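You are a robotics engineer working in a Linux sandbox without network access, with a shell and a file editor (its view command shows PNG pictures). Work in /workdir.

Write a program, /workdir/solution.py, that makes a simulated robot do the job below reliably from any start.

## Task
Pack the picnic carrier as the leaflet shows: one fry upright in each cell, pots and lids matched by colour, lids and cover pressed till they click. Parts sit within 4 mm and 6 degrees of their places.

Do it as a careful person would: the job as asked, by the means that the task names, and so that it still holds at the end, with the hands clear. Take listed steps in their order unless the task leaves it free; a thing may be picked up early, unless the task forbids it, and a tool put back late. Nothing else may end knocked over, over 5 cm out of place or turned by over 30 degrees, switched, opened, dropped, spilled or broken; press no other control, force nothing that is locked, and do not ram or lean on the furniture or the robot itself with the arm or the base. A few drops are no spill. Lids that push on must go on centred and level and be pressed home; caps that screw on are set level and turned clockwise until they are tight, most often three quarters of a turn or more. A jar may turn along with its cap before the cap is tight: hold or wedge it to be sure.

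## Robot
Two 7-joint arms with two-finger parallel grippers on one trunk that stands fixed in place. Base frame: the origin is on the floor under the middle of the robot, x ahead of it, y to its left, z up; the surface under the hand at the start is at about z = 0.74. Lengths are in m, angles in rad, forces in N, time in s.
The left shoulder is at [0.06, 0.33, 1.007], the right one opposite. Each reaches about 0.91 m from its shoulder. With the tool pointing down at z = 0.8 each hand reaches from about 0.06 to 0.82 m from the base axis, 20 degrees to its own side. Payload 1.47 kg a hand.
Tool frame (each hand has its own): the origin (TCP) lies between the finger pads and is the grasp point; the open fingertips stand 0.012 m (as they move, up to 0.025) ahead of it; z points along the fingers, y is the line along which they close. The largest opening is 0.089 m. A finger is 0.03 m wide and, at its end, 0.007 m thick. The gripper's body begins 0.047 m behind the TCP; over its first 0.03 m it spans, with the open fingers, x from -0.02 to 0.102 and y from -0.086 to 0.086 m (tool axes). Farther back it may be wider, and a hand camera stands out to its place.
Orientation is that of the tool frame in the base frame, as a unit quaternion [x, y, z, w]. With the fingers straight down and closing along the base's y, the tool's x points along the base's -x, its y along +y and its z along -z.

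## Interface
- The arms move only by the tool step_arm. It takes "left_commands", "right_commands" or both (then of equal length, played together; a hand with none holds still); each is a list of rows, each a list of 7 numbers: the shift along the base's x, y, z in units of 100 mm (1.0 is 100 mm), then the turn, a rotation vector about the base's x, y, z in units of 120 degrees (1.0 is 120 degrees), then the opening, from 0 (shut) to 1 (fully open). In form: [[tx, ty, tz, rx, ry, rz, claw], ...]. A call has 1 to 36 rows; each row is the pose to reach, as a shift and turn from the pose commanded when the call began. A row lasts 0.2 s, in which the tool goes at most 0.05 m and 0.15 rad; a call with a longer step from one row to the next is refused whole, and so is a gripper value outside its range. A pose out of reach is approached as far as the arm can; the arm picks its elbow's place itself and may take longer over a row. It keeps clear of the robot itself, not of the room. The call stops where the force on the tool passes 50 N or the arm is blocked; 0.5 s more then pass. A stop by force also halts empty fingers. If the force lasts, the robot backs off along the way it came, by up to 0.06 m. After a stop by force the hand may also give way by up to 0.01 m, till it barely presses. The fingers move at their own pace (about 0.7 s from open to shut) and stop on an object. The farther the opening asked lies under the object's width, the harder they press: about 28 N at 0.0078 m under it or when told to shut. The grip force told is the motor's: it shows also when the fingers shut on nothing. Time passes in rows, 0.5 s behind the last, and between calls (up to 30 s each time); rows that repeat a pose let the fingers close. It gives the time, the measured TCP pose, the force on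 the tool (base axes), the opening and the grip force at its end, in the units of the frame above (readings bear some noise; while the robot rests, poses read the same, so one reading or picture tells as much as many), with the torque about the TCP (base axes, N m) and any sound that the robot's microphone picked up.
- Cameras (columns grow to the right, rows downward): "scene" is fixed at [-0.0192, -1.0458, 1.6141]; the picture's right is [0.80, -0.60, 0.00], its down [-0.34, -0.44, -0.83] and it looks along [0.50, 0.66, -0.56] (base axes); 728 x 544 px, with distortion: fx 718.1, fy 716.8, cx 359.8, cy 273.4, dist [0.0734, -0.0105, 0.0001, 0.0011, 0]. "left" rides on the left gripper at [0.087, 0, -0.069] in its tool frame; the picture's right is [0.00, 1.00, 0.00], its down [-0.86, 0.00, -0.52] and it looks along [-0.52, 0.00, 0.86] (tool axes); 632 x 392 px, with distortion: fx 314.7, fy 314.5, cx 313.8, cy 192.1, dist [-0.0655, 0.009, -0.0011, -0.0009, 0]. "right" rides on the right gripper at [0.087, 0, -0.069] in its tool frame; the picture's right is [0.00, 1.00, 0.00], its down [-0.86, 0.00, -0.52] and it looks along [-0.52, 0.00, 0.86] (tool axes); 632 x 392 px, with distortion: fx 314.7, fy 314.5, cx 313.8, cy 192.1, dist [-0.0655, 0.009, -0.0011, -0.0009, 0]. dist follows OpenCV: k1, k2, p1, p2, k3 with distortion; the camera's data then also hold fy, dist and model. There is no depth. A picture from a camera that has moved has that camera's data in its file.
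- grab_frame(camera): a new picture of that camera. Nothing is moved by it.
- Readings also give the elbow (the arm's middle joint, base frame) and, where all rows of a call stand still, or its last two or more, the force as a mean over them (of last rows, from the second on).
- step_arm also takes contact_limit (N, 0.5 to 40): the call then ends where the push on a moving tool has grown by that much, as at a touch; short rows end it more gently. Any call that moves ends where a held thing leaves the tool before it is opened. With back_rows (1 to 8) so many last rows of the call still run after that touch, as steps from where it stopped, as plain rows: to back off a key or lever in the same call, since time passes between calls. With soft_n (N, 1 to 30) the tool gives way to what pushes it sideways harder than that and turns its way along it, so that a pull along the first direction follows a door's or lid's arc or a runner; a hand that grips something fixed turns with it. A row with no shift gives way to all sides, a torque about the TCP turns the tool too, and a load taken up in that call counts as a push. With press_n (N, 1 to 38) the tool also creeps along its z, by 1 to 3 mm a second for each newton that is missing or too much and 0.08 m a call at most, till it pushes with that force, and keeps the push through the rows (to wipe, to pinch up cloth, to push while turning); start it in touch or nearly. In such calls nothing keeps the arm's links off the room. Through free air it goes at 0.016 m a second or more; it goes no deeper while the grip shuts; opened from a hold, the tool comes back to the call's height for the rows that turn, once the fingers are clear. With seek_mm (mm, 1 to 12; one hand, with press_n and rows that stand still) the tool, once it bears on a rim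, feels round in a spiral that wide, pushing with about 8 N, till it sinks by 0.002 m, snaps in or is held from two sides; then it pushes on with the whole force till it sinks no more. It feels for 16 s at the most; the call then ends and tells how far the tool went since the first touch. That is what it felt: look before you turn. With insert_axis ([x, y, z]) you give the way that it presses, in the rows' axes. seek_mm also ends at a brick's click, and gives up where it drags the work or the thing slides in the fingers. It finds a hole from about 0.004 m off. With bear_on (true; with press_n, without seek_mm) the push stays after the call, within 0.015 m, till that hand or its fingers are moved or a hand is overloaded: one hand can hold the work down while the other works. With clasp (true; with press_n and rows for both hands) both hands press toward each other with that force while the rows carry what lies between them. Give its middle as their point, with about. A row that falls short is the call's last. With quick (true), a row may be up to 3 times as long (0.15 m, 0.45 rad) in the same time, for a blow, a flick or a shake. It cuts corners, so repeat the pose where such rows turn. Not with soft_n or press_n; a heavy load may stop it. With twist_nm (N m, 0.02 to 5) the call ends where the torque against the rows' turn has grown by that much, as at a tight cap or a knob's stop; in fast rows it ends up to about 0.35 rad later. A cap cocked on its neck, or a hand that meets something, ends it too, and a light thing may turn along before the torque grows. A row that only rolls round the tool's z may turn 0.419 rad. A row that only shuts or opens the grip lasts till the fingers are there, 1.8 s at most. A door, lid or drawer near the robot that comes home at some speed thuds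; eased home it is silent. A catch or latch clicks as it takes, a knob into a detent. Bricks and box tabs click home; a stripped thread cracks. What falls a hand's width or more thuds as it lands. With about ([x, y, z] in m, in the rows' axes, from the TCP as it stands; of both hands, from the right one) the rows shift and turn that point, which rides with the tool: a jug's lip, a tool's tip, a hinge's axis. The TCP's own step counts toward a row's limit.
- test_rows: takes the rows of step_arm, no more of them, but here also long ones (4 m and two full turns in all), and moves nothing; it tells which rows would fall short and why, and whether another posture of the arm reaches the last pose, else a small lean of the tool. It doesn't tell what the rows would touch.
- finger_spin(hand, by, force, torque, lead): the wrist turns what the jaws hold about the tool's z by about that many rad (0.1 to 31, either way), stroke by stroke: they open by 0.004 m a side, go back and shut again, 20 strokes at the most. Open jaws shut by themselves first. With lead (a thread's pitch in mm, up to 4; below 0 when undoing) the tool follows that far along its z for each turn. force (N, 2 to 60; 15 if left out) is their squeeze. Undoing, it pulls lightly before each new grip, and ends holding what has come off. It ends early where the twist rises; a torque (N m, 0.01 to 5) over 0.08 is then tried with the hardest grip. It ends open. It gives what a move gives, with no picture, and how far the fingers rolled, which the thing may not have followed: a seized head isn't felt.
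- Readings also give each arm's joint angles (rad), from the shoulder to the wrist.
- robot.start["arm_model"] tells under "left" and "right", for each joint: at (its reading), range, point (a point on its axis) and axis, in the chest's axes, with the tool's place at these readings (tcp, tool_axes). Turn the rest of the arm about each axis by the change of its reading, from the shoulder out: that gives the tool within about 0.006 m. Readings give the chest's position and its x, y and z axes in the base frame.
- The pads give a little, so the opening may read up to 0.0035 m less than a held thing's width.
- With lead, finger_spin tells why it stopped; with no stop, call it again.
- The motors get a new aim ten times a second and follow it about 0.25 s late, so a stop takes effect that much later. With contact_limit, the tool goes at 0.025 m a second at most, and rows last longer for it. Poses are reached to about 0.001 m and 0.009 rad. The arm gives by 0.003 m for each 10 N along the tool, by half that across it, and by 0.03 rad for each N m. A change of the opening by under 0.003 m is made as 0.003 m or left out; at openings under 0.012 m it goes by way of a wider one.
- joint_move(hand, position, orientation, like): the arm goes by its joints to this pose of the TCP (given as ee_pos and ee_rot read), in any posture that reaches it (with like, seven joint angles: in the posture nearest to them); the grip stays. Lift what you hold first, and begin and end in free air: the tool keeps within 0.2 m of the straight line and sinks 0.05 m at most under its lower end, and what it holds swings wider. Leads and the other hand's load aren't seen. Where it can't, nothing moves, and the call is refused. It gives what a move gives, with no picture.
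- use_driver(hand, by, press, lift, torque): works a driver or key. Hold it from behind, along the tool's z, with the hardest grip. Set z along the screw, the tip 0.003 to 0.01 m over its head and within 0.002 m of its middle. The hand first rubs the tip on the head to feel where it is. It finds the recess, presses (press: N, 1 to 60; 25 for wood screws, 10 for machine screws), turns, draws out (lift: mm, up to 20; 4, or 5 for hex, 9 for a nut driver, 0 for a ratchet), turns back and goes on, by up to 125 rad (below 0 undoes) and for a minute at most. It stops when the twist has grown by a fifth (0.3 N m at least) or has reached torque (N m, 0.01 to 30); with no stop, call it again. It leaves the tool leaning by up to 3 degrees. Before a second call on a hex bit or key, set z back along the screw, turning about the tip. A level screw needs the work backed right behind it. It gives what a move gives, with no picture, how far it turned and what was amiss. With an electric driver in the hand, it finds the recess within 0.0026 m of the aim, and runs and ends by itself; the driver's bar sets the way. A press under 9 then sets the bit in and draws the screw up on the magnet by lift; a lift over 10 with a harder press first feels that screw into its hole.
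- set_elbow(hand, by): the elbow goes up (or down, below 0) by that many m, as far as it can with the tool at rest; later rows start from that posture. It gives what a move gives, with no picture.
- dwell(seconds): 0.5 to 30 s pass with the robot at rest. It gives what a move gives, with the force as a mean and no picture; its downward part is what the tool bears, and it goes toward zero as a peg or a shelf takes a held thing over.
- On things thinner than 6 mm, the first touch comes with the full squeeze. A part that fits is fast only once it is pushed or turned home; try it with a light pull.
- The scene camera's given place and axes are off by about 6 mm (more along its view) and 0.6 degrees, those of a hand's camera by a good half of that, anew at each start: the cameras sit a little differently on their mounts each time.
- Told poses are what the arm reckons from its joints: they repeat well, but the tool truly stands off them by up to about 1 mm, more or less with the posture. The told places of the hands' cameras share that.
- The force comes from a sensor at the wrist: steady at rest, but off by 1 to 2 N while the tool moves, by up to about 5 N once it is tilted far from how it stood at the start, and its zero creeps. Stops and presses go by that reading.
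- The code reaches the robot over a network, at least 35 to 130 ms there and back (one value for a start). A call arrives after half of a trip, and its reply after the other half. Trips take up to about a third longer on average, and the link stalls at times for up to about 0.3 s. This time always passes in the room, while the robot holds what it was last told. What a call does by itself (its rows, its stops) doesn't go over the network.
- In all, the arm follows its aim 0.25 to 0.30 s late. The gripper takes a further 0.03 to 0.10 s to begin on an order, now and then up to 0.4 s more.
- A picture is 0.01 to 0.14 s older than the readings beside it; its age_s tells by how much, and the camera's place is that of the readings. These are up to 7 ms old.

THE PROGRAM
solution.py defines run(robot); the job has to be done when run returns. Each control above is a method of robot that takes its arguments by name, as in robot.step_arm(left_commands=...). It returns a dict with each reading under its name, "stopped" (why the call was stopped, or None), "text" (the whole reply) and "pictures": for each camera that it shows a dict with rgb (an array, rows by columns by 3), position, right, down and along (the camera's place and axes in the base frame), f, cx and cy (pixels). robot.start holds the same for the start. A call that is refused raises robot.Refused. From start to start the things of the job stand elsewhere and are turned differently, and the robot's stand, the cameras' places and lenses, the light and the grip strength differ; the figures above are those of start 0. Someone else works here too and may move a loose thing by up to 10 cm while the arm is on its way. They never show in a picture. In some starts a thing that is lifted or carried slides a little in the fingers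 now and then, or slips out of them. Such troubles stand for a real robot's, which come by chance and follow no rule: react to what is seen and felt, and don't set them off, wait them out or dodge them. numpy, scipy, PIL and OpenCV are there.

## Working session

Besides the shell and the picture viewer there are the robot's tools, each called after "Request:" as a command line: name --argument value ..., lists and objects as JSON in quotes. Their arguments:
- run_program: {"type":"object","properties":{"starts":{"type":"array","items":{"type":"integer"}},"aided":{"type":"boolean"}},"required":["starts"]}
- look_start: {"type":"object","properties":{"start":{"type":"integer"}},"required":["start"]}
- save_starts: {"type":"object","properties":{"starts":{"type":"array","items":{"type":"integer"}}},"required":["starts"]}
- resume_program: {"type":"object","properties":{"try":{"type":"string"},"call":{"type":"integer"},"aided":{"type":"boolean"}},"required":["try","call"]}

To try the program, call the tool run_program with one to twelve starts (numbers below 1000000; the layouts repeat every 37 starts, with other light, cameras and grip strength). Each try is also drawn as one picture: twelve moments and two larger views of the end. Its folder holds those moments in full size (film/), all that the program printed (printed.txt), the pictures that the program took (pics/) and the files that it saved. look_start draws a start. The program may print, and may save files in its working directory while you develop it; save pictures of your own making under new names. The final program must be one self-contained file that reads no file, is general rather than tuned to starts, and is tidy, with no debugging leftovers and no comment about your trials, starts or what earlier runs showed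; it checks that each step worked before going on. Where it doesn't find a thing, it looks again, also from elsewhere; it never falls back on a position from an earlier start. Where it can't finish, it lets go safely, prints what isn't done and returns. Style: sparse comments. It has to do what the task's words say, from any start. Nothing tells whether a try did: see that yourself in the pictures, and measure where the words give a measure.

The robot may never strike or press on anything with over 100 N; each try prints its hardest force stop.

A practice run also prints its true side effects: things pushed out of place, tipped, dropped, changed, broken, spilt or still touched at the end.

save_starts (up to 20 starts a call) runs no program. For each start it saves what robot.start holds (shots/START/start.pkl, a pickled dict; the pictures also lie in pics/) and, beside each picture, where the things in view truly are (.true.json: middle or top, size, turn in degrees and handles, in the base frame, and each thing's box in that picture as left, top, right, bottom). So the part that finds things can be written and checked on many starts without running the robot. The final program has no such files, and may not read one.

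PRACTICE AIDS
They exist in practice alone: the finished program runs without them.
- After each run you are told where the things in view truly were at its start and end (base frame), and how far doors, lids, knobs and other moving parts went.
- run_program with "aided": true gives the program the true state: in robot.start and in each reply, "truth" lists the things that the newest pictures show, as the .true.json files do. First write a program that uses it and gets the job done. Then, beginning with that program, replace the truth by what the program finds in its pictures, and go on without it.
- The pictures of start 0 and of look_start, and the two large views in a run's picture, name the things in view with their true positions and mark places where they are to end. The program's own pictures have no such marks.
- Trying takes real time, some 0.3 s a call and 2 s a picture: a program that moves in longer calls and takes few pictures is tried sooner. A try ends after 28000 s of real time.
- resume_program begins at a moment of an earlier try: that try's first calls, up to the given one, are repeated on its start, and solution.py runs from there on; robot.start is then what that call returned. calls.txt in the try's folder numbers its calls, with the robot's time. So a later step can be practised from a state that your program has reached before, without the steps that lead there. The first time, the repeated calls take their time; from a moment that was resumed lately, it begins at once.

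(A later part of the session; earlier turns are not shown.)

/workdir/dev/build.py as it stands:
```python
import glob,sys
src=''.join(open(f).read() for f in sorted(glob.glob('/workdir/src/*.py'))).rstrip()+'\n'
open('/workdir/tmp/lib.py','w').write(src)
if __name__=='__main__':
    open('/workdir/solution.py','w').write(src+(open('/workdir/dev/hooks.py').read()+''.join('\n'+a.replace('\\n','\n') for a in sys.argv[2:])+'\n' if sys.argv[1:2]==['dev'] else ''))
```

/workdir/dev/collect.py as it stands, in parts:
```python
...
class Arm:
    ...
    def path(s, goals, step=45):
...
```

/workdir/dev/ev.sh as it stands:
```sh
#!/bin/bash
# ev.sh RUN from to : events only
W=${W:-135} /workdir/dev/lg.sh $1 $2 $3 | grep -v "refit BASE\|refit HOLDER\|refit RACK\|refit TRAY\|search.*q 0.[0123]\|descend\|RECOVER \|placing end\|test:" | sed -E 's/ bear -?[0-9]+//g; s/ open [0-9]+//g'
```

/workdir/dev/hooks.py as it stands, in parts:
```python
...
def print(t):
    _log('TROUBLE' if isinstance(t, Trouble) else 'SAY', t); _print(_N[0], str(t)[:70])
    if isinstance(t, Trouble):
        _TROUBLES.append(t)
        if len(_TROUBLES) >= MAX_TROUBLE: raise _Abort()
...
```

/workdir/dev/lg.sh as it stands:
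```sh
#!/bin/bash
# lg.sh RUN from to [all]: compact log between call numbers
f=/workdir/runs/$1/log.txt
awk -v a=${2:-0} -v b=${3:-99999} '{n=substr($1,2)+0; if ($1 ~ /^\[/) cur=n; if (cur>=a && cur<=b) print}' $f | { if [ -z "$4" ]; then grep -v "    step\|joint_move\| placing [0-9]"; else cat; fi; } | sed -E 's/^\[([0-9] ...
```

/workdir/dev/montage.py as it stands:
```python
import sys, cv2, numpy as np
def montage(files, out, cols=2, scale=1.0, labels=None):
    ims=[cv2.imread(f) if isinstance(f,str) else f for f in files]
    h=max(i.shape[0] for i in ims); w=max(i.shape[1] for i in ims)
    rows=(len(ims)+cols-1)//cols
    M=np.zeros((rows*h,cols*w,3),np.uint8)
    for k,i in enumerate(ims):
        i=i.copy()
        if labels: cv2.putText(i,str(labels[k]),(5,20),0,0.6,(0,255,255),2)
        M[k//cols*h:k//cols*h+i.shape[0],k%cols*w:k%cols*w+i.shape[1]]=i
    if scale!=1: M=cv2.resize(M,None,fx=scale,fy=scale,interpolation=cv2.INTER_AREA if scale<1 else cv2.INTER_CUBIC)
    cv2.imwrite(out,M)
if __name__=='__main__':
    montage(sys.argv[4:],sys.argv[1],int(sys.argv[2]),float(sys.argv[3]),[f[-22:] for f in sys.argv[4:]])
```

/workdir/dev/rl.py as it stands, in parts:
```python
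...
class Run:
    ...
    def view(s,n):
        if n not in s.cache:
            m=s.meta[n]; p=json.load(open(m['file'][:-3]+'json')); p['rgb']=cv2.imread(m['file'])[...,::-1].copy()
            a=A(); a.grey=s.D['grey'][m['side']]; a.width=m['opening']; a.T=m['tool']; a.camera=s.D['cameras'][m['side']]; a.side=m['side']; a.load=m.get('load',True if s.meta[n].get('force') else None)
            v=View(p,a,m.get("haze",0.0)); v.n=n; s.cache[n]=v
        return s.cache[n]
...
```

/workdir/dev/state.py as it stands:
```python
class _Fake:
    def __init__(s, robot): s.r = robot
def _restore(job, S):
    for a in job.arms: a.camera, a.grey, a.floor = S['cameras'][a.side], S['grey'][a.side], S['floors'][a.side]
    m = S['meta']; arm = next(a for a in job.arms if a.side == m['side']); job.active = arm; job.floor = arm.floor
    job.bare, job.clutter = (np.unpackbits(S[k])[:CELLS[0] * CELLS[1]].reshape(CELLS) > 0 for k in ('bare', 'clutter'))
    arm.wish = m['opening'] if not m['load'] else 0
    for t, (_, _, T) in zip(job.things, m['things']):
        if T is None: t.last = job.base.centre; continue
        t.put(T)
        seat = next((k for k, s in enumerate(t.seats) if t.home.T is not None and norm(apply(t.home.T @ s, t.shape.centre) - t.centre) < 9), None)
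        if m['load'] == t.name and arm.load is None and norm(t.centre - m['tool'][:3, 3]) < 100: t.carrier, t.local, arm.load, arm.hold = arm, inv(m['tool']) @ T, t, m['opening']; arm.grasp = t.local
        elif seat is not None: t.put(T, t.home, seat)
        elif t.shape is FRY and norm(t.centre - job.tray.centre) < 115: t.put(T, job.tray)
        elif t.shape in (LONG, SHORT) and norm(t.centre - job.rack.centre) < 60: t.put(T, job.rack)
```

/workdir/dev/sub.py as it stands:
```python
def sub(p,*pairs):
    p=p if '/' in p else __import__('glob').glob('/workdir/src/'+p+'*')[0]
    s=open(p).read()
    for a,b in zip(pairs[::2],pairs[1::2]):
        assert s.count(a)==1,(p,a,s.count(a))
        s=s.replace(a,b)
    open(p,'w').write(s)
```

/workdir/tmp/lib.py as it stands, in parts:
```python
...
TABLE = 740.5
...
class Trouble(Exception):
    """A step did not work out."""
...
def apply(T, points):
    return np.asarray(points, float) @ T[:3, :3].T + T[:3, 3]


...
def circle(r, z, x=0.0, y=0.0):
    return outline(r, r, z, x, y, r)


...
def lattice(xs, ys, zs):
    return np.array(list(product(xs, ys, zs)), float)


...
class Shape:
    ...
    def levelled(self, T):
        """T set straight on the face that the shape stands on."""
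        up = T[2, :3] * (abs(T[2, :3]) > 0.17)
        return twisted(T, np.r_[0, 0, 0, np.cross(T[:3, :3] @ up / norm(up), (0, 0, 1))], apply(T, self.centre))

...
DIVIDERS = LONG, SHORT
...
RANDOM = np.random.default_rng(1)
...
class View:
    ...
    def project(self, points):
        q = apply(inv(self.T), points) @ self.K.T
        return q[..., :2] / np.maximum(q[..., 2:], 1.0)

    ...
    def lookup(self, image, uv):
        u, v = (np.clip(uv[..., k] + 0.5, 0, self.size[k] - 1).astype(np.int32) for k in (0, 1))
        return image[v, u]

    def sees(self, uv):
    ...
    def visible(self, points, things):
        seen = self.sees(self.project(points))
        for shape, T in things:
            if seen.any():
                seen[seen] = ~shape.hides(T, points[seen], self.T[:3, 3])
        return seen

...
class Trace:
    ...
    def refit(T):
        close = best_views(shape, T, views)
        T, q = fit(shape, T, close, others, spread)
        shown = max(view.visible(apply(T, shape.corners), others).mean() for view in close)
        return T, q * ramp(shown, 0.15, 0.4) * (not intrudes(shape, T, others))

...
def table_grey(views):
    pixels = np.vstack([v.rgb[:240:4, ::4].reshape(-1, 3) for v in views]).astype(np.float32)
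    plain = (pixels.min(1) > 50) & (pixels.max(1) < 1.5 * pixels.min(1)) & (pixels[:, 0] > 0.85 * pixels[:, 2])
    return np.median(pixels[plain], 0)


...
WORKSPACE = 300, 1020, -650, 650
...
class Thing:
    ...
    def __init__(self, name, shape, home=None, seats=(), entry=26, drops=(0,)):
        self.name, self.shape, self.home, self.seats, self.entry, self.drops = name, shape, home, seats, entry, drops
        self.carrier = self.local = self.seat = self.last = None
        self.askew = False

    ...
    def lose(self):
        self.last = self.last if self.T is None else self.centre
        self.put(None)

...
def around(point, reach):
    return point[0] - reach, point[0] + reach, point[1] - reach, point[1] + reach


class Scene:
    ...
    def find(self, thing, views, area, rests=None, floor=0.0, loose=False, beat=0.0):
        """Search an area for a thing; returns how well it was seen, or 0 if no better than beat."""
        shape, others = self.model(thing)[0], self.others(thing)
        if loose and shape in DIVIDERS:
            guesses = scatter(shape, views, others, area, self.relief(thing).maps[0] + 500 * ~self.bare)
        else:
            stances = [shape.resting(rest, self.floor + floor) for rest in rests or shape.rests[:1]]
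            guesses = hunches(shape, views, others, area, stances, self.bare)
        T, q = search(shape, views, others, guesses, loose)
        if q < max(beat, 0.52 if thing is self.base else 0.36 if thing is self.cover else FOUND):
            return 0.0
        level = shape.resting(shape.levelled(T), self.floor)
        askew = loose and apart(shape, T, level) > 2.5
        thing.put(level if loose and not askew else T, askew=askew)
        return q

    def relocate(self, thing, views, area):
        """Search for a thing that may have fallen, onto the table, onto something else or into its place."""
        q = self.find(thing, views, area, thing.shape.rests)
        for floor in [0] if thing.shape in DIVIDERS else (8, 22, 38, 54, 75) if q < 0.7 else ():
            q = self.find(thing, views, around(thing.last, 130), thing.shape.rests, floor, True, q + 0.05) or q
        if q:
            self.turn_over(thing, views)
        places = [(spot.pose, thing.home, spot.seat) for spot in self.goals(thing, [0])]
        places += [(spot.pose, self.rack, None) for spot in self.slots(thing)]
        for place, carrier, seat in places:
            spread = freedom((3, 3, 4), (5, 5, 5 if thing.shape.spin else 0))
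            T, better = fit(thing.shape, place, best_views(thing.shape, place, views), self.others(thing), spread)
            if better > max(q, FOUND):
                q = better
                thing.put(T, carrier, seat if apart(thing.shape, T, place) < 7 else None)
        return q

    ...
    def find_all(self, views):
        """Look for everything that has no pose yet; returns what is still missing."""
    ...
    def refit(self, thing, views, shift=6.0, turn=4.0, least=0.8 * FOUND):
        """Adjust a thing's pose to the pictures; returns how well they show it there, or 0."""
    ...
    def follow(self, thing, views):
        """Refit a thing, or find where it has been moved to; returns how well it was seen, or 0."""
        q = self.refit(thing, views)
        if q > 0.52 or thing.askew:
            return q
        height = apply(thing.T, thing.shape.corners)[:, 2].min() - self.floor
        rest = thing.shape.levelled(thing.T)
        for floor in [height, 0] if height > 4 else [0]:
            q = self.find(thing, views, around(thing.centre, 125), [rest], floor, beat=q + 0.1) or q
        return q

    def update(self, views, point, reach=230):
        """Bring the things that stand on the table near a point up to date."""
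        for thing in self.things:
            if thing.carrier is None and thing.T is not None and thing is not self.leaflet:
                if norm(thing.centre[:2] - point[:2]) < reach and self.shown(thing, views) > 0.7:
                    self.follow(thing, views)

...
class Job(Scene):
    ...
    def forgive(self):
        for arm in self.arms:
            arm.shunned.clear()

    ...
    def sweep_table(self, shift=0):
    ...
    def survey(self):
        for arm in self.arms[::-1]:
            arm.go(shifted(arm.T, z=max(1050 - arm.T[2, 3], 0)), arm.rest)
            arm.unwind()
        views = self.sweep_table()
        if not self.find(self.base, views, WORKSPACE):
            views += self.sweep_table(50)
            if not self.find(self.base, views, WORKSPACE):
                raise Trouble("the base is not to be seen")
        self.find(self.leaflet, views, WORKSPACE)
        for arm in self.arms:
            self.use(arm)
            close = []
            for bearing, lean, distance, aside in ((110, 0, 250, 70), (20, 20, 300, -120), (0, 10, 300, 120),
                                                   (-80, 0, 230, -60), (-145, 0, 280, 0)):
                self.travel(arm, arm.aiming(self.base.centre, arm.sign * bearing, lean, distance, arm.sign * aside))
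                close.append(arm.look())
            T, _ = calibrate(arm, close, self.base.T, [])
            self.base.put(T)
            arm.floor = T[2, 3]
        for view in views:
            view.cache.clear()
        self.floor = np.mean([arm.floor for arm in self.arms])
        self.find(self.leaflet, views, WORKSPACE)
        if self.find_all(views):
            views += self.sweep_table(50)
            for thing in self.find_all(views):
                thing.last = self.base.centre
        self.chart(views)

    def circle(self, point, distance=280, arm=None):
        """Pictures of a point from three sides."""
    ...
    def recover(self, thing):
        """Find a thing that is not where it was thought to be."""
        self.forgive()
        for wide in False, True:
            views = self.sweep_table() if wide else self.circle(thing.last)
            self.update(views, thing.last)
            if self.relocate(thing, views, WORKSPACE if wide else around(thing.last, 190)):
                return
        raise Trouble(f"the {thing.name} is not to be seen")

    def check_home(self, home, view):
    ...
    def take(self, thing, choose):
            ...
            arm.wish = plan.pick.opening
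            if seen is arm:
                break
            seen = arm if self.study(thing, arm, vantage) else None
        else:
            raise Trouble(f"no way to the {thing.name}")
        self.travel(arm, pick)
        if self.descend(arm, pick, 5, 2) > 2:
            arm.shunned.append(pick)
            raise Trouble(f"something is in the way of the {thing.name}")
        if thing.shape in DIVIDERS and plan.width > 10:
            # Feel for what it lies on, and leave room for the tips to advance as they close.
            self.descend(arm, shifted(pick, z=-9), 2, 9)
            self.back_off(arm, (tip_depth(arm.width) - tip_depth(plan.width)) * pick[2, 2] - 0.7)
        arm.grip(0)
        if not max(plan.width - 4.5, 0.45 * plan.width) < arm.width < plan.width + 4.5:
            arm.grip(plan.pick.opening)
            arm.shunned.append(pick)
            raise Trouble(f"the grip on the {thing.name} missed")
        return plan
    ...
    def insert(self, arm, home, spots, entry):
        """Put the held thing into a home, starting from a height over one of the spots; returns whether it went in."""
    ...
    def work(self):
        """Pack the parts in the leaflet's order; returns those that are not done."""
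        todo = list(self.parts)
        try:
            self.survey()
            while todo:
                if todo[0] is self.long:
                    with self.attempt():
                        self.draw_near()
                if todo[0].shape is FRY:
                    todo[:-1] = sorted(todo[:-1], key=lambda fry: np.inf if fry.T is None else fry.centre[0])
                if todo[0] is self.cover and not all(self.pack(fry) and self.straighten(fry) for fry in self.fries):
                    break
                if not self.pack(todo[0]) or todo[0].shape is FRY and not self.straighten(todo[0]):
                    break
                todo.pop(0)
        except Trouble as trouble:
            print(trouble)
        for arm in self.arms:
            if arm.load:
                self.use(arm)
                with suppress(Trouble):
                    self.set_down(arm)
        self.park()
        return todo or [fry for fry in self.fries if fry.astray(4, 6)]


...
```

```bash
cd /workdir && cat > tmp/v6.py <<'E'
import sys; sys.path[:0]=['/workdir/dev']
from rl import *
def new(views):
    pts=lattice(np.arange(480,760,5),np.arange(-300,400,5),[TABLE])
    px=np.vstack([v.lookup(v.rgb,uv)[v.sees(uv)] for v in views for uv in [v.project(pts)]]).astype(np.float32)
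    plain=(px.min(1)>50)&(px.max(1)<1.5*px.min(1))&(px[:,0]>0.85*px[:,2])
    return np.median(px[plain],0), plain.mean()
out=[]
for r in sorted(g for p in ('022','023','030') for g in glob.glob('/workdir/runs/%s*'%p)):
    R=Run(r); ns=sorted(R.meta); V=[R.view(n) for n in ns[:8]]; row=[]
    for vs in V[:4],V[4:]:
        g,s=new(vs); o=vs[0].arm.grey; d=np.log((g+8)/(o+8)); row+=[d.mean(),d[0]-d[1],d[1]-d[2]]
    out.append(row)
    if max(abs(np.array(row)[[1,2,4,5]]))>0.02 or max(abs(np.array(row)[[0,3]]))>0.12: print(r[-12:],np.round(row,2).tolist())
print(np.mean(out,0).round(3).tolist(),np.std(out,0).round(3).tolist())
E
python tmp/v6.py
```

```text
022_start120 [-0.0, 0.0, -0.009999999776482582, 0.019999999552965164, 0.029999999329447746, 0.019999999552965164]
022_start125 [0.0, 0.0, -0.019999999552965164, -0.05000000074505806, 0.019999999552965164, 0.009999999776482582]
022_start126 [0.019999999552965164, 0.009999999776482582, -0.009999999776482582, -0.019999999552965164, 0.05999999865889549, 0.009999999776482582]
022_start128 [0.019999999552965164, 0.0, -0.009999999776482582, -0.009999999776482582, 0.07999999821186066, 0.0]
022_start130 [0.029999999329447746, -0.009999999776482582, -0.0, -0.019999999552965164, 0.029999999329447746, -0.0]
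/023_start21 [-0.019999999552965164, -0.0, 0.0, 0.029999999329447746, 0.10999999940395355, 0.05000000074505806]
/023_start23 [0.029999999329447746, -0.0, -0.009999999776482582, 0.009999999776482582, 0.03999999910593033, -0.009999999776482582]
/023_start24 [0.019999999552965164, -0.0, -0.009999999776482582, 0.029999999329447746, 0.05999999865889549, 0.019999999552965164]
/023_start29 [-0.019999999552965164, -0.009999999776482582, -0.009999999776482582, 0.0, 0.029999999329447746, 0.0]
/023_start35 [-0.019999999552965164, -0.009999999776482582, 0.0, 0.05000000074505806, 0.029999999329447746, 0.019999999552965164]
030_start149 [0.05000000074505806, 0.0, -0.009999999776482582, 0.019999999552965164, 0.03999999910593033, 0.029999999329447746]
030_start151 [0.029999999329447746, -0.0, -0.009999999776482582, 0.009999999776482582, 0.029999999329447746, 0.009999999776482582]
030_start155 [-0.009999999776482582, -0.009999999776482582, -0.009999999776482582, -0.0, 0.019999999552965164, -0.009999999776482582]
030_start160 [0.03999999910593033, 0.009999999776482582, -0.009999999776482582, -0.0, 0.019999999552965164, -0.019999999552965164]
030_start166 [0.05000000074505806, -0.0, -0.009999999776482582, 0.0, 0.019999999552965164, -0.009999999776482582]
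030_start169 [-0.019999999552965164, 0.0, 0.009999999776482582, 0.029999999329447746, 0.07999999821186066, 0.05999999865889549]
030_start181 [0.009999999776482582, 0.009999999776482582, 0.009999999776482582, 0.019999999552965164, 0.09000000357627869, 0.03999999910593033]
[0.003000000026077032, -0.0010000000474974513, -0.004999999888241291, 0.013000000268220901, 0.02500000037252903, 0.004999999888241291] [0.029999999329447746, 0.004999999888241291, 0.007000000216066837, 0.02199999988079071, 0.029999999329447746, 0.01899999938905239]
```

```bash
cd /workdir && python - <<'E'
import sys; sys.path.insert(0,'dev')
from sub import sub
sub('20','''    pixels = np.vstack([v.rgb[:240:4, ::4].reshape(-1, 3) for v in views]).astype(np.float32)
''','''    middle = lattice(np.arange(480, 760, 5), np.arange(-300, 400, 5), [TABLE])
    pixels = np.vstack([v.lookup(v.rgb, v.project(middle[v.visible(middle, [])])) for v in views]).astype(np.float32)
''')
sub('50','''        self.carrier = self.local = self.seat = self.last = None
''','''        self.carrier = self.local = self.seat = self.last = self.glimpse = None
''',
'''        if q < max(beat, 0.52 if''','''        if area is WORKSPACE and q > 0:
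            thing.glimpse = apply(T, shape.centre)
        if q < max(beat, 0.52 if''',
'''if thing.shape in DIVIDERS
                and not intrudes''','''if thing.shape in DIVIDERS and self.rack.T is not None
                and not intrudes''')
sub('60','''            for thing in self.find_all(views):
                thing.last = self.base.centre
''','''            for thing in self.find_all(views):
                if thing.T is None and thing.glimpse is not None:
                    self.find_all(self.circle(thing.glimpse))
                thing.last = self.base.centre
''',
'''        """Find a thing that is not where it was thought to be."""
        self.forgive()
        for wide in False, True:
            views = self.sweep_table() if wide else self.circle(thing.last)
            self.update(views, thing.last)
            if self.relocate(thing, views, WORKSPACE if wide else around(thing.last, 190)):
                return
        raise Trouble(f"the {thing.name} is not to be seen")
''','''        """Find a thing near where it was last, else anywhere, else near where it showed faintly from afar."""
        def found(views, area):
            self.update(views, thing.last)
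            return self.relocate(thing, views, area)

        def near(point):
            return point is not None and found(self.circle(point, RANDOM.uniform(250, 290)), around(point, 190))

        self.forgive()
        if not (near(thing.last) or found(self.sweep_table(RANDOM.uniform(0, 50)), WORKSPACE) or near(thing.glimpse)):
            raise Trouble(f"the {thing.name} is not to be seen")
''',
'''                if todo[0] is self.long:
''','''                if todo[0] is self.long and self.long.T is not None:
''')
E
python dev/build.py dev; dev/ev.sh 030_start181 365 560 | grep -v "placing\|grip FRY" | head -90
```

```text
365 refit FRY q 0.63 d [-0.8 0.2 0] r [0 0 -0.7] 
365 plan left cost 8.1 w 19 pick[2.3 lean 45 slack 253] place[3.3 lean -45 slack 32 seat 2 drop 0]
369 took w 20.2 q [-1 0.9 0.9 2.2 0.6 -0.5 -1.1]
372 TROUBLE the fry left the fingers
387 search FRY 3 6 q 0.71 (804.5 -14.8 750.3 yaw 154.8 tilt 90.0)
387 RECOVERED (804.5 -14.8 750.3 yaw 154.8 tilt 90.0)
387 plan left cost 5.1 w 19 pick[2.6 lean 15 slack 16] place[0.3 lean 15 slack 46 seat None drop 0.0] P
391 refit FRY q 0.61 d [-0.3 -1 0] 
391 refit FRY q 0.62 d [0 0 0] 
391 plan left cost 5.1 w 19 pick[2.4 lean 15 slack 16] place[0.5 lean 15 slack 46 seat None drop 0.0] P
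395 took w 19.1 q [0.4 1.2 0.1 0.8 -0.1 0.9 0]
400 plan right cost 8.9 w 19 pick[2.3 lean 45 slack 297] place[2.9 lean -45 slack 32 seat 1 drop 4]
408 refit FRY q 0.65 d [-1.3 -1.5 0] r [0 0 1.2] 
408 refit FRY q 0.65 d [-0.1 -0.1 0] 
408 plan right cost 8.1 w 19 pick[2.3 lean 45 slack 298] place[2.9 lean -45 slack 32 seat 1 drop 4]
412 took w 20.2 q [0.1 0.5 0.3 2.1 2.2 0.3 -2.6]
419 insert True
424 inspect fry 1.00 local (-1.0 16.1 4.0 yaw 169.6 tilt 0.0) 
424 PACKED fry True
424 plan left cost 2.6 w 19 pick[0.0 lean -0 slack 43] place[0.0 lean -0 slack 43 seat 1 drop 0]
432 plan left cost 1.8 w 19 pick[0.1 lean -0 slack 44] place[0.0 lean 0 slack 44 seat 1 drop 0]
436 took w 18.4 q [0.2 0.9 0.3 1.1 -0.3 1.2 -0.3]
443 insert True
443 PACK fry (682.5 63.5 750.9 yaw -127.0 tilt 0.0)
447 inspect fry 1.00 local (0.3 16.7 4.0 yaw 177.7 tilt 0.0) 
447 PACKED fry True
447 STRAIGHT True astray False
447 PACK fry (659.3 424.8 763.7 yaw 7.6 tilt 90.0)
447 plan left cost 8.8 w 19 pick[2.3 lean 45 slack 260] place[3.6 lean -45 slack 31 seat 2 drop 4]
451 refit FRY q 0.00 d [8.2 -7.8 0] r [0 0 2.3] 
451 search FRY 1 4 q 0.62 (724.1 359.0 763.7 yaw 0.0 tilt 90.0)
451 search FRY 1 4 q 0.61 (726.5 353.8 750.5 yaw 0.0 tilt 90.0)
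451 plan left cost 8.9 w 19 pick[2.3 lean 45 slack 271] place[3.6 lean -45 slack 31 seat 2 drop 4]
455 refit FRY q 0.64 d [-2 -4.5 0] r [0 0 0.3] 
455 refit FRY q 0.66 d [1.1 -0.3 0] 
455 plan left cost 8.8 w 19 pick[2.3 lean 45 slack 273] place[3.6 lean -45 slack 31 seat 2 drop 4]
460 TROUBLE the grip on the fry missed
461 plan left cost 12.8 w 19 pick[6.3 lean 45 slack 273] place[3.6 lean -45 slack 31 seat 2 drop 4]
466 refit FRY q 0.70 d [0.7 -1.6 0] 
466 refit FRY q 0.70 d [0.1 0 0] 
466 plan left cost 12.7 w 19 pick[6.9 lean 45 slack 272] place[3.3 lean -45 slack 31 seat 2 drop 0]
471 TROUBLE the grip on the fry missed
472 plan left cost 16.7 w 19 pick[10.9 lean 45 slack 272] place[3.3 lean -45 slack 31 seat 2 drop 0]
477 refit FRY q 0.68 d [3.1 -3.2 0] r [0 0 -1.9] 
477 refit FRY q 0.67 d [-1 0.2 0] 
477 plan left cost 16.1 w 19 pick[10.3 lean 45 slack 269] place[3.3 lean -45 slack 31 seat 2 drop 0]
482 TROUBLE the grip on the fry missed
486 plan left cost 2.3 w 19 pick[0.0 lean 0 slack 95] place[0.0 lean -0 slack 41 seat None drop 0.0] P
490 refit FRY q 0.49 d [-0.9 -1.2 0] r [0 0 0.9] 
490 search FRY 1 4 q 0.62 (742.3 344.1 763.6 yaw -78.5 tilt 90.0)
490 search FRY 1 4 q 0.67 (731.5 346.0 750.4 yaw -78.3 tilt 90.0)
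490 refit FRY q 0.61 d [0.2 0 0] 
490 plan left cost 1.5 w 19 pick[0.0 lean 0 slack 79] place[0.0 lean -0 slack 41 seat None drop 0.0] P
494 refit FRY q 0.62 d [1.4 -0.1 0] 
494 refit FRY q 0.63 d [0.1 0 0] 
494 plan left cost 1.5 w 19 pick[0.0 lean -0 slack 77] place[0.0 lean -0 slack 41 seat None drop 0.0] 
499 TROUBLE the grip on the fry missed
500 plan left cost 5.5 w 19 pick[4.0 lean -0 slack 77] place[0.0 lean -0 slack 41 seat None drop 0.0] 
505 refit FRY q 0.00 d [4.8 -3.5 0] r [0 0 -0.4] 
505 search FRY 1 4 q 0.61 (654.9 342.7 763.5 yaw -36.3 tilt 90.0)
505 search FRY 1 4 q 0.58 (729.4 327.2 750.5 yaw 143.7 tilt 90.0)
505 refit FRY q 0.61 d [-0.1 0 0] 
505 plan left cost 5.9 w 19 pick[4.0 lean -0 slack 92] place[0.0 lean -0 slack 41 seat None drop 0.0] 
509 refit FRY q 0.61 d [0.1 -1.5 0] 
509 refit FRY q 0.61 d [0 0 -0] 
509 plan left cost 5.9 w 19 pick[4.0 lean -0 slack 92] place[0.0 lean -0 slack 41 seat None drop 0.0] 
514 TROUBLE the grip on the fry missed
515 plan left cost 9.9 w 19 pick[8.0 lean -0 slack 92] place[0.0 lean -0 slack 41 seat None drop 0.0] 
519 refit FRY q 0.60 d [0.1 -0.1 0] 
519 refit FRY q 0.60 d [0 0 -0] 
519 plan left cost 9.9 w 19 pick[8.0 lean 0 slack 92] place[0.0 lean -0 slack 41 seat None drop 0.0] P
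524 TROUBLE the grip on the fry missed
525 DRAG fry (654.9 341.0 763.5 yaw -94.0 tilt 90.0)
529 TROUBLE no grip on the fry
540 search FRY 3 6 q 0.62 (729.2 328.5 750.3 yaw 169.6 tilt 90.0)
540 search FRY 3 6 q 0.76 (729.0 327.8 748.4 yaw 83.2 tilt 89.4)
540 search FRY 3 6 q 0.44 (728.3 322.7 762.6 yaw 75.6 tilt 90.7)
540 RECOVERED (729.0 327.8 750.4 yaw 83.2 tilt 90.0)
540 plan left cost 8.9 w 19 pick[4.2 lean 60 slack 271] place[1.8 lean -30 slack 33 seat 2 drop 0]
544 refit FRY q 0.66 d [-0.7 -1 0] r [0 0 0.7] 
544 refit FRY q 0.67 d [0 0 -0] 
544 plan left cost 8.9 w 19 pick[4.0 lean 60 slack 271] place[2.0 lean -30 slack 33 seat 2 drop 0]
548 took w 20.5 q [-0.8 1 0.8 2.3 -0.1 -0.9 -0.8]
556 insert True
560 inspect fry 1.00 local (-31.1 -17.9 4.0 yaw -102.6 tilt 0.0) 
560 PACKED fry True
560 plan left cost 3.8 w 19 pick[0.4 lean 15 slack 44] place[1.3 lean 15 slack 62 seat 3 drop 0]
```

```bash
cd /workdir && W=200 dev/lg.sh 030_start181 358 378 all | grep "step\|joint" ; python dev/rl.py 030_start181 3 500 365:a 381:a 391:a 451:a 455:f 466:f 490:f 505:f 540:a
```

```text
359 step l 22 [371 358.4 1038.2] F [0.3, -0.5, -0.1] w 0.0288 q [2.1 0.9 -2.5 2.4 0.5 1.5 -0.7] 
360 step l 6 [330 399.9 1059.7] F [0.5, 0.0, -0.1] w 0.0288 q [2 0.9 -2.6 2.3 0.4 1.6 -0.7] 
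361 joint_move l 0 [317.2 382.1 1047.3] F [0.2, -0.3, 0.1] w 0.0288 q [-0.2 -0.7 0 2.4 0 1.5 -0.2] 
363 step l 21 [642.4 477 848.5] F [0.6, 0.2, 0.4] w 0.0349 q [-0.3 0.4 0.1 2.1 0.5 0.1 -0.7] 
367 step l 7 [649.4 478.9 813.6] F [1.0, 0.4, 0.4] w 0.0349 q [-1 0.8 0.9 2.2 0.6 -0.4 -1.2] 
368 step l 12 [649.1 479.1 780.3] F [1.1, 0.7, 0.5] w 0.0349 q [-1 0.9 0.9 2.2 0.6 -0.5 -1.1] 
369 step l 2 [649 479.1 780.3] F [1.1, 0.5, 0.5] w 0.0202 q [-1 0.9 0.9 2.2 0.6 -0.5 -1.1] 
370 step l 5 [649.2 479 795.9] F [0.9, 0.3, -0.1] w 0.0202 q [-1 0.8 0.9 2.2 0.6 -0.5 -1.1] 
371 step l 22 [673.3 80.8 913] F [0.9, 0.0, 0.1] w 0.0202 q [1.3 1 -1.1 1.5 0.1 0.8 -1.3] 
372 step l 8 [679.1 2.8 892.9] F [0.6, -0.5, 0.4] w 0.0 q [1.1 1.1 -0.9 1 0 1.2 -1.6] stopped in row 7 (left hand): the held thing left the tool; the commanded pose is now the heard: thud
373 step l 5 [679.1 3.1 918.2] F [0.8, -0.5, 0.6] w 0.0 q [1.1 1.1 -0.9 1 0 1.3 -1.6] 
374 step l 22 [407.5 311.1 1028] F [0.8, -0.3, 0.2] w 0.0 q [2.3 0.8 -2.4 2.4 0.4 1.3 -0.8] 
375 step l 9 [330.2 400.7 1060.3] F [0.6, 0.0, 0.0] w 0.0 q [2.2 0.8 -2.7 2.3 0.3 1.5 -0.7] 
376 joint_move l 0 [316.7 381.6 1047.5] F [0.3, -0.3, -0.1] w 0.0 q [-0.2 -0.7 0 2.4 0 1.5 -0.2] 
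377 step l 22 [574 55.5 956.9] F [0.0, -0.5, -0.1] w 0.0 q [0.3 0.4 0.3 1.5 -0.1 1.2 -1.2] 
378 step l 8 [634.2 -23.8 937.5] F [0.5, 0.0, 0.2] w 0.0 q [0.4 0.8 0.3 0.9 -0.2 1.4 -1.6] 
```

View /workdir/tmp/o.png

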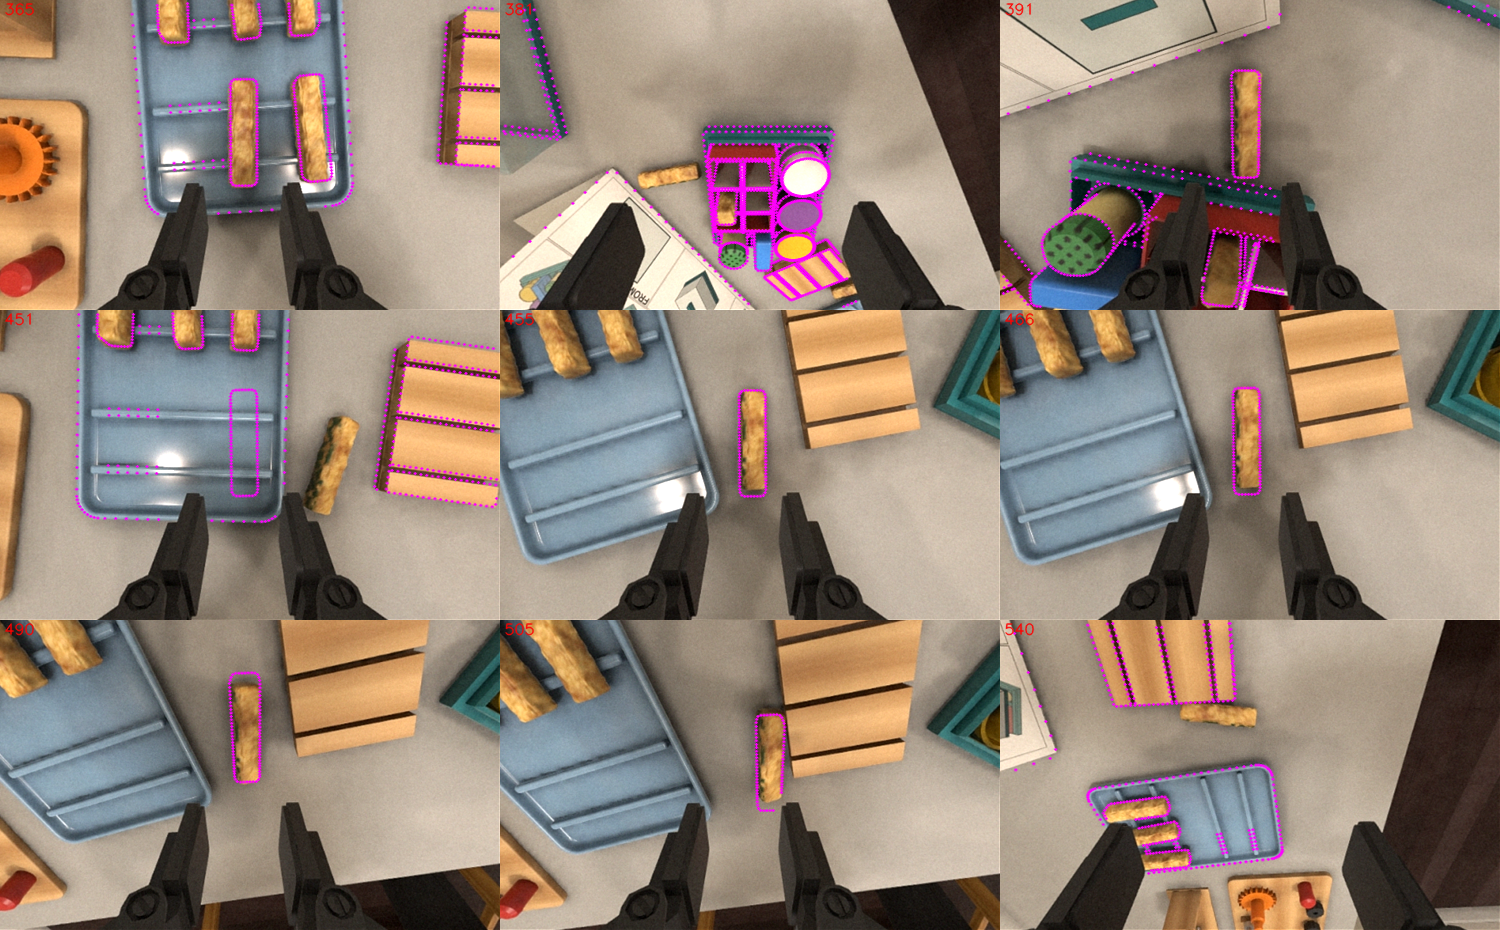

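```bash
cd /workdir && python - <<'E'
import sys; sys.path.insert(0,'dev')
from sub import sub
sub('50','''        """Refit a thing, or find where it has been moved to; returns how well it was seen, or 0."""
        q = self.refit(thing, views)
        if q > 0.52 or thing.askew:
            return q
        height = apply(thing.T, thing.shape.corners)[:, 2].min() - self.floor
        rest = thing.shape.levelled(thing.T)
        for floor in [height, 0] if height > 4 else [0]:
            q = self.find(thing, views, around(thing.centre, 125), [rest], floor, beat=q + 0.1) or q
        return q
''','''        """Refit a thing, or find where on the table it has been slid to; returns how well it was seen, or 0."""
        q = self.refit(thing, views)
        if q > 0.52 or thing.askew or apply(thing.T, thing.shape.corners)[:, 2].min() > self.floor + 4:
            return q
        return self.find(thing, views, around(thing.centre, 125), [thing.shape.levelled(thing.T)], beat=q + 0.1) or q
''')
sub('60','''            arm.shunned.append(pick)
            raise Trouble(f"the grip on''','''            arm.shunned.append(pick)
            if thing.seat is None:
                thing.lose()
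            raise Trouble(f"the grip on''')
E
python dev/build.py dev; dev/ev.sh 030_start155 330 375 | grep -v "placing" | head -24;  dev/ev.sh 030_start184 290 330 | grep -v "placing" | head -20; dev/ev.sh 030_start151 170 190 | head; dev/ev.sh 030_start151 495 520 | head -14; dev/ev.sh 030_start148 108 125 | head; dev/ev.sh 030_start184 130 150 | head
```

```text
332 press 6 proud 0.4 clicks [0, 0]
335 refit SHORT q 0.91 d [0.3 -0.2 0] r [0 0 -0.3] 
335 inspect short divider 1.00 local (16.3 -0.3 4.0 yaw 89.7 tilt 0.0) 
335 PACKED short divider True
335 PACK short divider (758.3 107.8 746.0 yaw -100.0 tilt 0.0)
335 plan left cost 7.7 w 3 pick[5.2 lean 16 slack 15] place[0.6 lean 15 slack 110 seat 0 drop 14]
342 search RACK 2 4 q 0.79 (792.8 102.3 739.9 yaw -83.9 tilt 0.0)
342 refit SHORT q 0.03 d [-1.9 1.3 0] r [0.4 -3.5 -0.1] 
342 search SHORT 2 12 q 0.41 (761.6 11.3 740.2 yaw 94.7 tilt 0.0)
342 TROUBLE the short divider is not where it was
353 search SHORT 3 20 q 0.73 (748.1 44.5 745.2 yaw 95.3 tilt 14.3)
353 RECOVERED (748.1 44.5 745.2 yaw 95.3 tilt 14.3)
353 plan left cost 19.0 w 3 pick[4.1 lean 53 slack 18] place[13.2 lean -30 slack 41 seat None drop 0.
367 refit SHORT q 0.57 d [1.4 0.5 -0.2] r [1.1 -2.3 -0.5] 
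367 refit SHORT q 0.58 d [0.1 0 0] r [0.1 -0.3 -0.1] 
367 plan left cost 10.7 w 3 pick[4.2 lean 37 slack 5] place[4.3 lean 45 slack 199 seat 0 drop 18]
371 took w 3.2 q [0 1.3 0.5 0.7 0.2 1.2 -1.3]
290 insert True
294 refit LONG q 0.86 d [0 -0.3 0] r [0 0 -0.5] 
294 inspect long divider 1.00 local (-0.3 0.0 4.0 yaw -0.5 tilt 0.0) 
294 PACKED long divider True
294 PACK short divider (775.2 184.0 747.2 yaw -101.3 tilt 0.0)
294 plan left cost 7.7 w 3 pick[5.3 lean 4 slack 12] place[0.6 lean 0 slack 92 seat 1 drop 14]
301 refit SHORT q 0.18 d [0 1 0] r [-0.2 -1.3 0] 
301 TROUBLE the short divider is not where it was
312 RECOVERED (780.2 182.0 747.5 yaw -101.0 tilt 3.4)
312 plan left cost 4.9 w 3 pick[2.7 lean -3 slack 6] place[0.5 lean 0 slack 69 seat 0 drop 14]
319 refit SHORT q 0.71 d [0.3 0.2 0] r [-0.2 -0.9 0.1] 
319 plan left cost 4.1 w 3 pick[1.9 lean -4 slack 10] place[0.5 lean 0 slack 69 seat 0 drop 14]
323 took w 3.0 q [0.2 1.1 0 0.8 0 1.2 1.6]
328 grip SHORT q 0.76 d [0.1 0.1 0.1] 
330 insert True
173 refit yellowlid q 0.90 d [0 -0.2 0] 
173 refit yellowlid q 0.90 d [0 0 0] 
173 plan right cost 3.7 w 50 pick[0.0 lean 0 slack 338] place[0.6 lean -0 slack 155 seat 0 drop 3]
178 TROUBLE the grip on the yellow lid missed
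179 plan right cost 3.8 w 50 pick[0.1 lean 0 slack 338] place[0.6 lean -0 slack 155 seat 0 drop 3]
183 refit yellowlid q 0.00 d [8.3 -8.8 0] 
183 search yellowlid 1 2 q 0.88 (468.9 -399.5 740.9 yaw -0.5 tilt 0.0)
183 refit yellowlid q 0.87 d [0 -0.2 0] 
183 plan right cost 3.7 w 50 pick[0.0 lean -0 slack 310] place[0.6 lean -0 slack 155 seat 0 drop 3]
187 refit yellowlid q 0.88 d [0.1 0.3 0] 
495 plan right cost 13.1 w 19 pick[5.7 lean 60 slack 49] place[3.4 lean -30 slack 158 seat 0 drop 8]
500 refit FRY q 0.65 d [0.7 0.6 0] 
500 plan right cost 12.3 w 19 pick[5.6 lean 60 slack 48] place[3.5 lean -30 slack 158 seat 0 drop 8]
505 TROUBLE the grip on the fry missed
510 plan left cost 14.1 w 19 pick[1.1 lean 30 slack 182] place[8.3 lean -60 slack 196 seat 0 drop 8]
514 refit FRY q 0.29 d [7.2 -3.4 0] r [0 0 -4] 
514 search FRY 1 4 q 0.60 (770.6 225.7 764.4 yaw -169.3 tilt 90.0)
514 search FRY 1 4 q 0.68 (770.2 226.0 752.1 yaw -168.0 tilt 90.0)
514 plan left cost 12.7 w 19 pick[2.9 lean 45 slack 228] place[5.9 lean -45 slack 194 seat 0 drop 8]
518 refit FRY q 0.60 d [-0.3 0 0] r [0 0 1.1] 
518 refit FRY q 0.59 d [0 0 -0] 
518 plan left cost 12.7 w 19 pick[2.9 lean 45 slack 228] place[5.9 lean -45 slack 194 seat 0 drop 8]
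108 refit purplepot q 0.88 d [0.2 0.4 0] 
108 inspect purple pot 1.00 local (0.4 36.8 6.0 yaw -165.0 tilt 0.0) 
108 PACKED purple pot True
108 PACK yellow pot (536.2 -120.4 740.3 yaw -0.2 tilt 0.0)
108 plan right cost 2.2 w 44 pick[0.0 lean -0 slack 204] place[0.0 lean -0 slack 39 seat 0 drop 0]
112 refit yellowpot q 0.90 d [0.9 -0.1 0.1] 
112 refit SHAKER q 0.84 d [0.7 0 0] 
112 refit yellowpot q 0.90 d [0 0 0.1] 
112 plan right cost 2.2 w 44 pick[0.0 lean 0 slack 203] place[0.0 lean -0 slack 39 seat 0 drop 0]
117 TROUBLE the grip on the yellow pot missed
130 refit yellowpot q 0.89 d [0.2 0.1 0] 
130 inspect yellow pot 1.00 local (54.9 37.2 6.0 yaw -30.0 tilt 0.0) 
130 PACKED yellow pot True
130 PACK white lid (581.6 -353.7 739.6 yaw -0.1 tilt 0.0)
130 plan right cost 4.9 w 50 pick[0.3 lean 15 slack 242] place[0.9 lean 15 slack 33 seat 0 drop 3]
134 refit whitelid q 0.76 d [-0.3 -0.6 0.1] 
134 refit yellowlid q 0.90 d [0 -0.4 0.1] 
134 refit whitelid q 0.76 d [0 0 0] 
134 plan right cost 4.9 w 50 pick[0.3 lean 15 slack 242] place[0.9 lean 15 slack 33 seat 0 drop 3]
139 TROUBLE the grip on the white lid missed
```

```bash
cd /workdir && W=200 dev/lg.sh 030_start155 270 330 all | grep -v "refit [BH]\|placing" | cut -c1-150 | head -60; python dev/rl.py 030_start155 3 500 274:a 302:a 318:a 335:a 339:a 350:a
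```

```text
270 step r 2 [641.4 -70.1 804.4] F [0.9, 0.0, 0.1] w 0.0056 q [0.5 0.7 -0.1 1.4 0.1 0.9 1.9] 
270 took w 5.6 q [0.5 0.7 -0.1 1.4 0.1 0.9 1.9]
271 step r 17 [591.2 -21 804.7] F [0.1, -2.5, 0.4] w 0.0056 q [0.6 0.7 -0.1 1.6 0.1 0.9 2] 
272 step r 2 [591.2 -21 804.7] F [-0.2, -0.3, 0.1] w 0.016 q [0.6 0.7 -0.1 1.6 0.1 0.9 2] 
273 step r 5 [591.1 -21.2 831.7] F [-0.1, -0.2, -0.1] w 0.016 q [0.6 0.6 -0.1 1.6 0.1 1 2] 
274 step r 6 [591.2 -20.6 899] F [-0.3, -0.2, -0.2] w 0.016 q [0.6 0.6 -0.1 1.5 0.1 1.1 2] 
276 inspect holder 1.00 local (-31.3 -27.7 6.0 yaw 179.9 tilt 0.0) 
276 DRAWN base (653.0 -45.2 739.1 yaw -86.3 tilt 0.0)
276 PACK long divider (825.6 94.9 745.1 yaw -100.1 tilt 0.0)
276 plan left cost 24.1 w 3 pick[21.6 lean 20 bear -83 slack 9 open 18] place[0.1 lean -0 bear -55 slack 64 open 13 seat 0 drop 0]
277 step r 22 [361.9 -352.7 1039.1] F [-0.1, -0.2, -0.4] w 0.016 q [0.4 -0.7 -0.3 2.4 -0.2 1.4 0.3] 
278 step r 6 [329.9 -399.3 1060.7] F [-0.1, -0.1, 0.1] w 0.016 q [0.4 -0.8 -0.4 2.4 -0.3 1.5 0.1] 
279 joint_move r 0 [317.6 -382 1047.1] F [-0.1, -0.4, -0.1] w 0.016 q [-0.2 -0.7 0 2.4 0 1.5 -0.2] 
281 step l 22 [660 158.4 884.7] F [-0.4, -0.7, 1.0] w 0.0176 q [0.2 0.4 0.1 1.8 -0.2 0.6 -1.1] 
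282 step l 7 [723.8 116 853.5] F [-0.3, -0.6, 0.4] w 0.0176 q [0.2 0.7 0.2 1.5 -0.3 0.6 -1.2] 
285 step l 8 [793.5 103.5 879.5] F [-0.4, -0.5, 0.5] w 0.0176 q [0.2 0.9 0.2 1 -0.2 0.9 -1.3] 
287 refit RACK q 0.68 d [0 0.9 0] 
287 refit LONG q 0.63 d [-0.4 0.2 0] r [0 -0.3 0] 
287 plan left cost 22.7 w 3 pick[21.1 lean -20 bear -83 slack 11 open 18] place[0.1 lean -0 bear -55 slack 64 open 13 seat 0 drop 0]
289 step l 6 [820.1 100.2 836.6] F [-0.3, -0.6, 0.7] w 0.0176 q [0.2 1.2 0.2 0.7 -0.2 0.9 -1.4] 
290 step l 12 [820.7 99.5 805] F [-0.2, -0.4, 0.8] w 0.0176 q [0.2 1.2 0.2 0.7 -0.2 0.9 -1.4] 
290 descend short 0.5
291 step l 2 [820.4 99.7 807.3] F [0.3, -0.8, 3.3] w 0.0056 q [0.2 1.2 0.2 0.7 -0.2 0.9 -1.4] 
291 took w 5.6 q [0.2 1.2 0.2 0.7 -0.2 0.9 -1.4]
292 step l 4 [814.3 100.7 820.6] F [-0.3, -0.7, 3.2] w 0.0036 q [0.2 1.1 0.2 0.8 -0.2 0.9 -1.3] 
293 step l 4 [814.9 101.3 827.5] F [-0.5, -0.6, 0.0] w 0.0029 q [0.2 1.1 0.2 0.8 -0.2 0.9 -1.3] 
294 step l 16 [624.7 -13 869.7] F [-0.2, -0.1, 0.3] w 0.0029 q [0.4 0.8 0.2 1.2 -0.2 1.2 -0.9] 
296 grip LONG q 0.76 d [-0.2 -0.4 -0.1] r [-0.1 0.3 -0.3] 
297 step l 18 [623 -14.2 810.4] F [-0.2, -0.3, 0.8] w 0.0029 q [0.4 0.8 0.2 1.3 -0.2 1 -0.9] stopped in row 18 (left hand): the force on the tool chan
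297 descend short 1.3
298 step l 2 [623 -14.2 810.4] F [-0.1, -0.4, 0.3] w 0.0128 q [0.4 0.8 0.2 1.3 -0.2 1 -0.9] 
298 insert True
299 step l 5 [623.2 -14.2 836.7] F [-0.2, -0.4, 0.1] w 0.0128 q [0.4 0.8 0.2 1.3 -0.2 1.1 -0.9] 
300 step l 6 [622.1 -14.6 889.1] F [-0.1, -0.5, 0.3] w 0.0128 q [0.4 0.8 0.2 1.2 -0.2 1.2 -0.9] 
302 refit LONG q 0.88 d [0 -0.3 0] 
302 inspect long divider 1.00 local (-0.3 -0.0 4.0 yaw -0.0 tilt 0.0) 
302 PACKED long divider True
302 PACK short divider (786.2 102.8 745.9 yaw -100.0 tilt 0.0)
302 plan left cost 12.1 w 3 pick[9.8 lean -12 bear -83 slack 17 open 18] place[0.6 lean -0 bear 34 slack 72 open 13 seat 1 drop 14]
304 step l 12 [698.4 121.2 852.7] F [-0.1, -0.7, 0.7] w 0.018 q [0.2 0.7 0.2 1.5 -0.2 0.8 -1.3] 
307 step l 8 [770.9 108.9 868.6] F [-0.4, -0.7, 0.3] w 0.018 q [0.2 1 0.2 0.9 -0.2 1 -1.4] 
309 refit RACK q 0.45 d [-4 1.2 -0.1] 
309 search RACK 2 4 q 0.71 (798.7 101.2 739.7 yaw -100.0 tilt 0.0)
309 refit SHORT q 0.76 d [-0.4 0.3 0] r [0 -0.3 0.1] 
309 plan left cost 13.6 w 3 pick[10.9 lean 19 bear -85 slack 10 open 18] place[0.9 lean 15 bear 35 slack 132 open 13 seat 1 drop 14]
311 step l 8 [715.1 144.7 848.4] F [-0.6, -0.7, 0.4] w 0.018 q [-0.1 0.7 0.4 1.5 0 0.7 -1.6] 
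314 step l 8 [786.2 133.1 863.8] F [-0.5, -0.8, 0.6] w 0.018 q [0 1 0.3 0.9 -0.1 1 -1.6] 
316 refit RACK q 0.74 d [-0.9 -0.3 0] 
316 refit SHORT q 0.83 d [0.3 -0.3 0] 
316 plan left cost 13.7 w 3 pick[11.0 lean 19 bear -85 slack 10 open 18] place[0.9 lean 15 bear 35 slack 132 open 13 seat 1 drop 14]
318 step l 6 [796 113.8 838.9] F [-0.6, -0.8, 0.5] w 0.018 q [0.1 1.2 0.3 0.7 -0.1 1.1 -1.6] 
319 step l 11 [796.6 114.3 806.7] F [-0.7, -0.7, 0.5] w 0.018 q [0.1 1.2 0.3 0.7 -0.1 1 -1.6] 
319 descend short -0.6
320 step l 2 [796.2 114.4 809.3] F [-0.4, -0.7, 3.2] w 0.0036 q [0.1 1.2 0.3 0.7 -0.1 1 -1.6] 
320 took w 3.6 q [0.1 1.2 0.3 0.7 -0.1 1 -1.6]
321 step l 5 [793.6 114.5 822.9] F [-1.0, -0.8, -0.6] w 0.0029 q [0.1 1.2 0.3 0.8 -0.1 1 -1.6] 
322 step l 4 [793.2 114.3 831.6] F [-0.6, -0.4, -0.3] w 0.0029 q [0.1 1.1 0.3 0.8 -0.1 1 -1.6] 
323 step l 23 [609.2 -0.4 875.5] F [-0.4, -0.4, 0.3] w 0.0029 q [0.7 0.5 -0.2 1.7 -0.1 0.8 0.7] 
325 grip SHORT q 0.83 d [-0.5 -0.1 -0.3] 
326 step l 16 [610.4 -1.1 825] F [-0.4, -0.7, 0.3] w 0.0029 q [0.7 0.6 -0.2 1.7 -0.1 0.6 0.7] 
```

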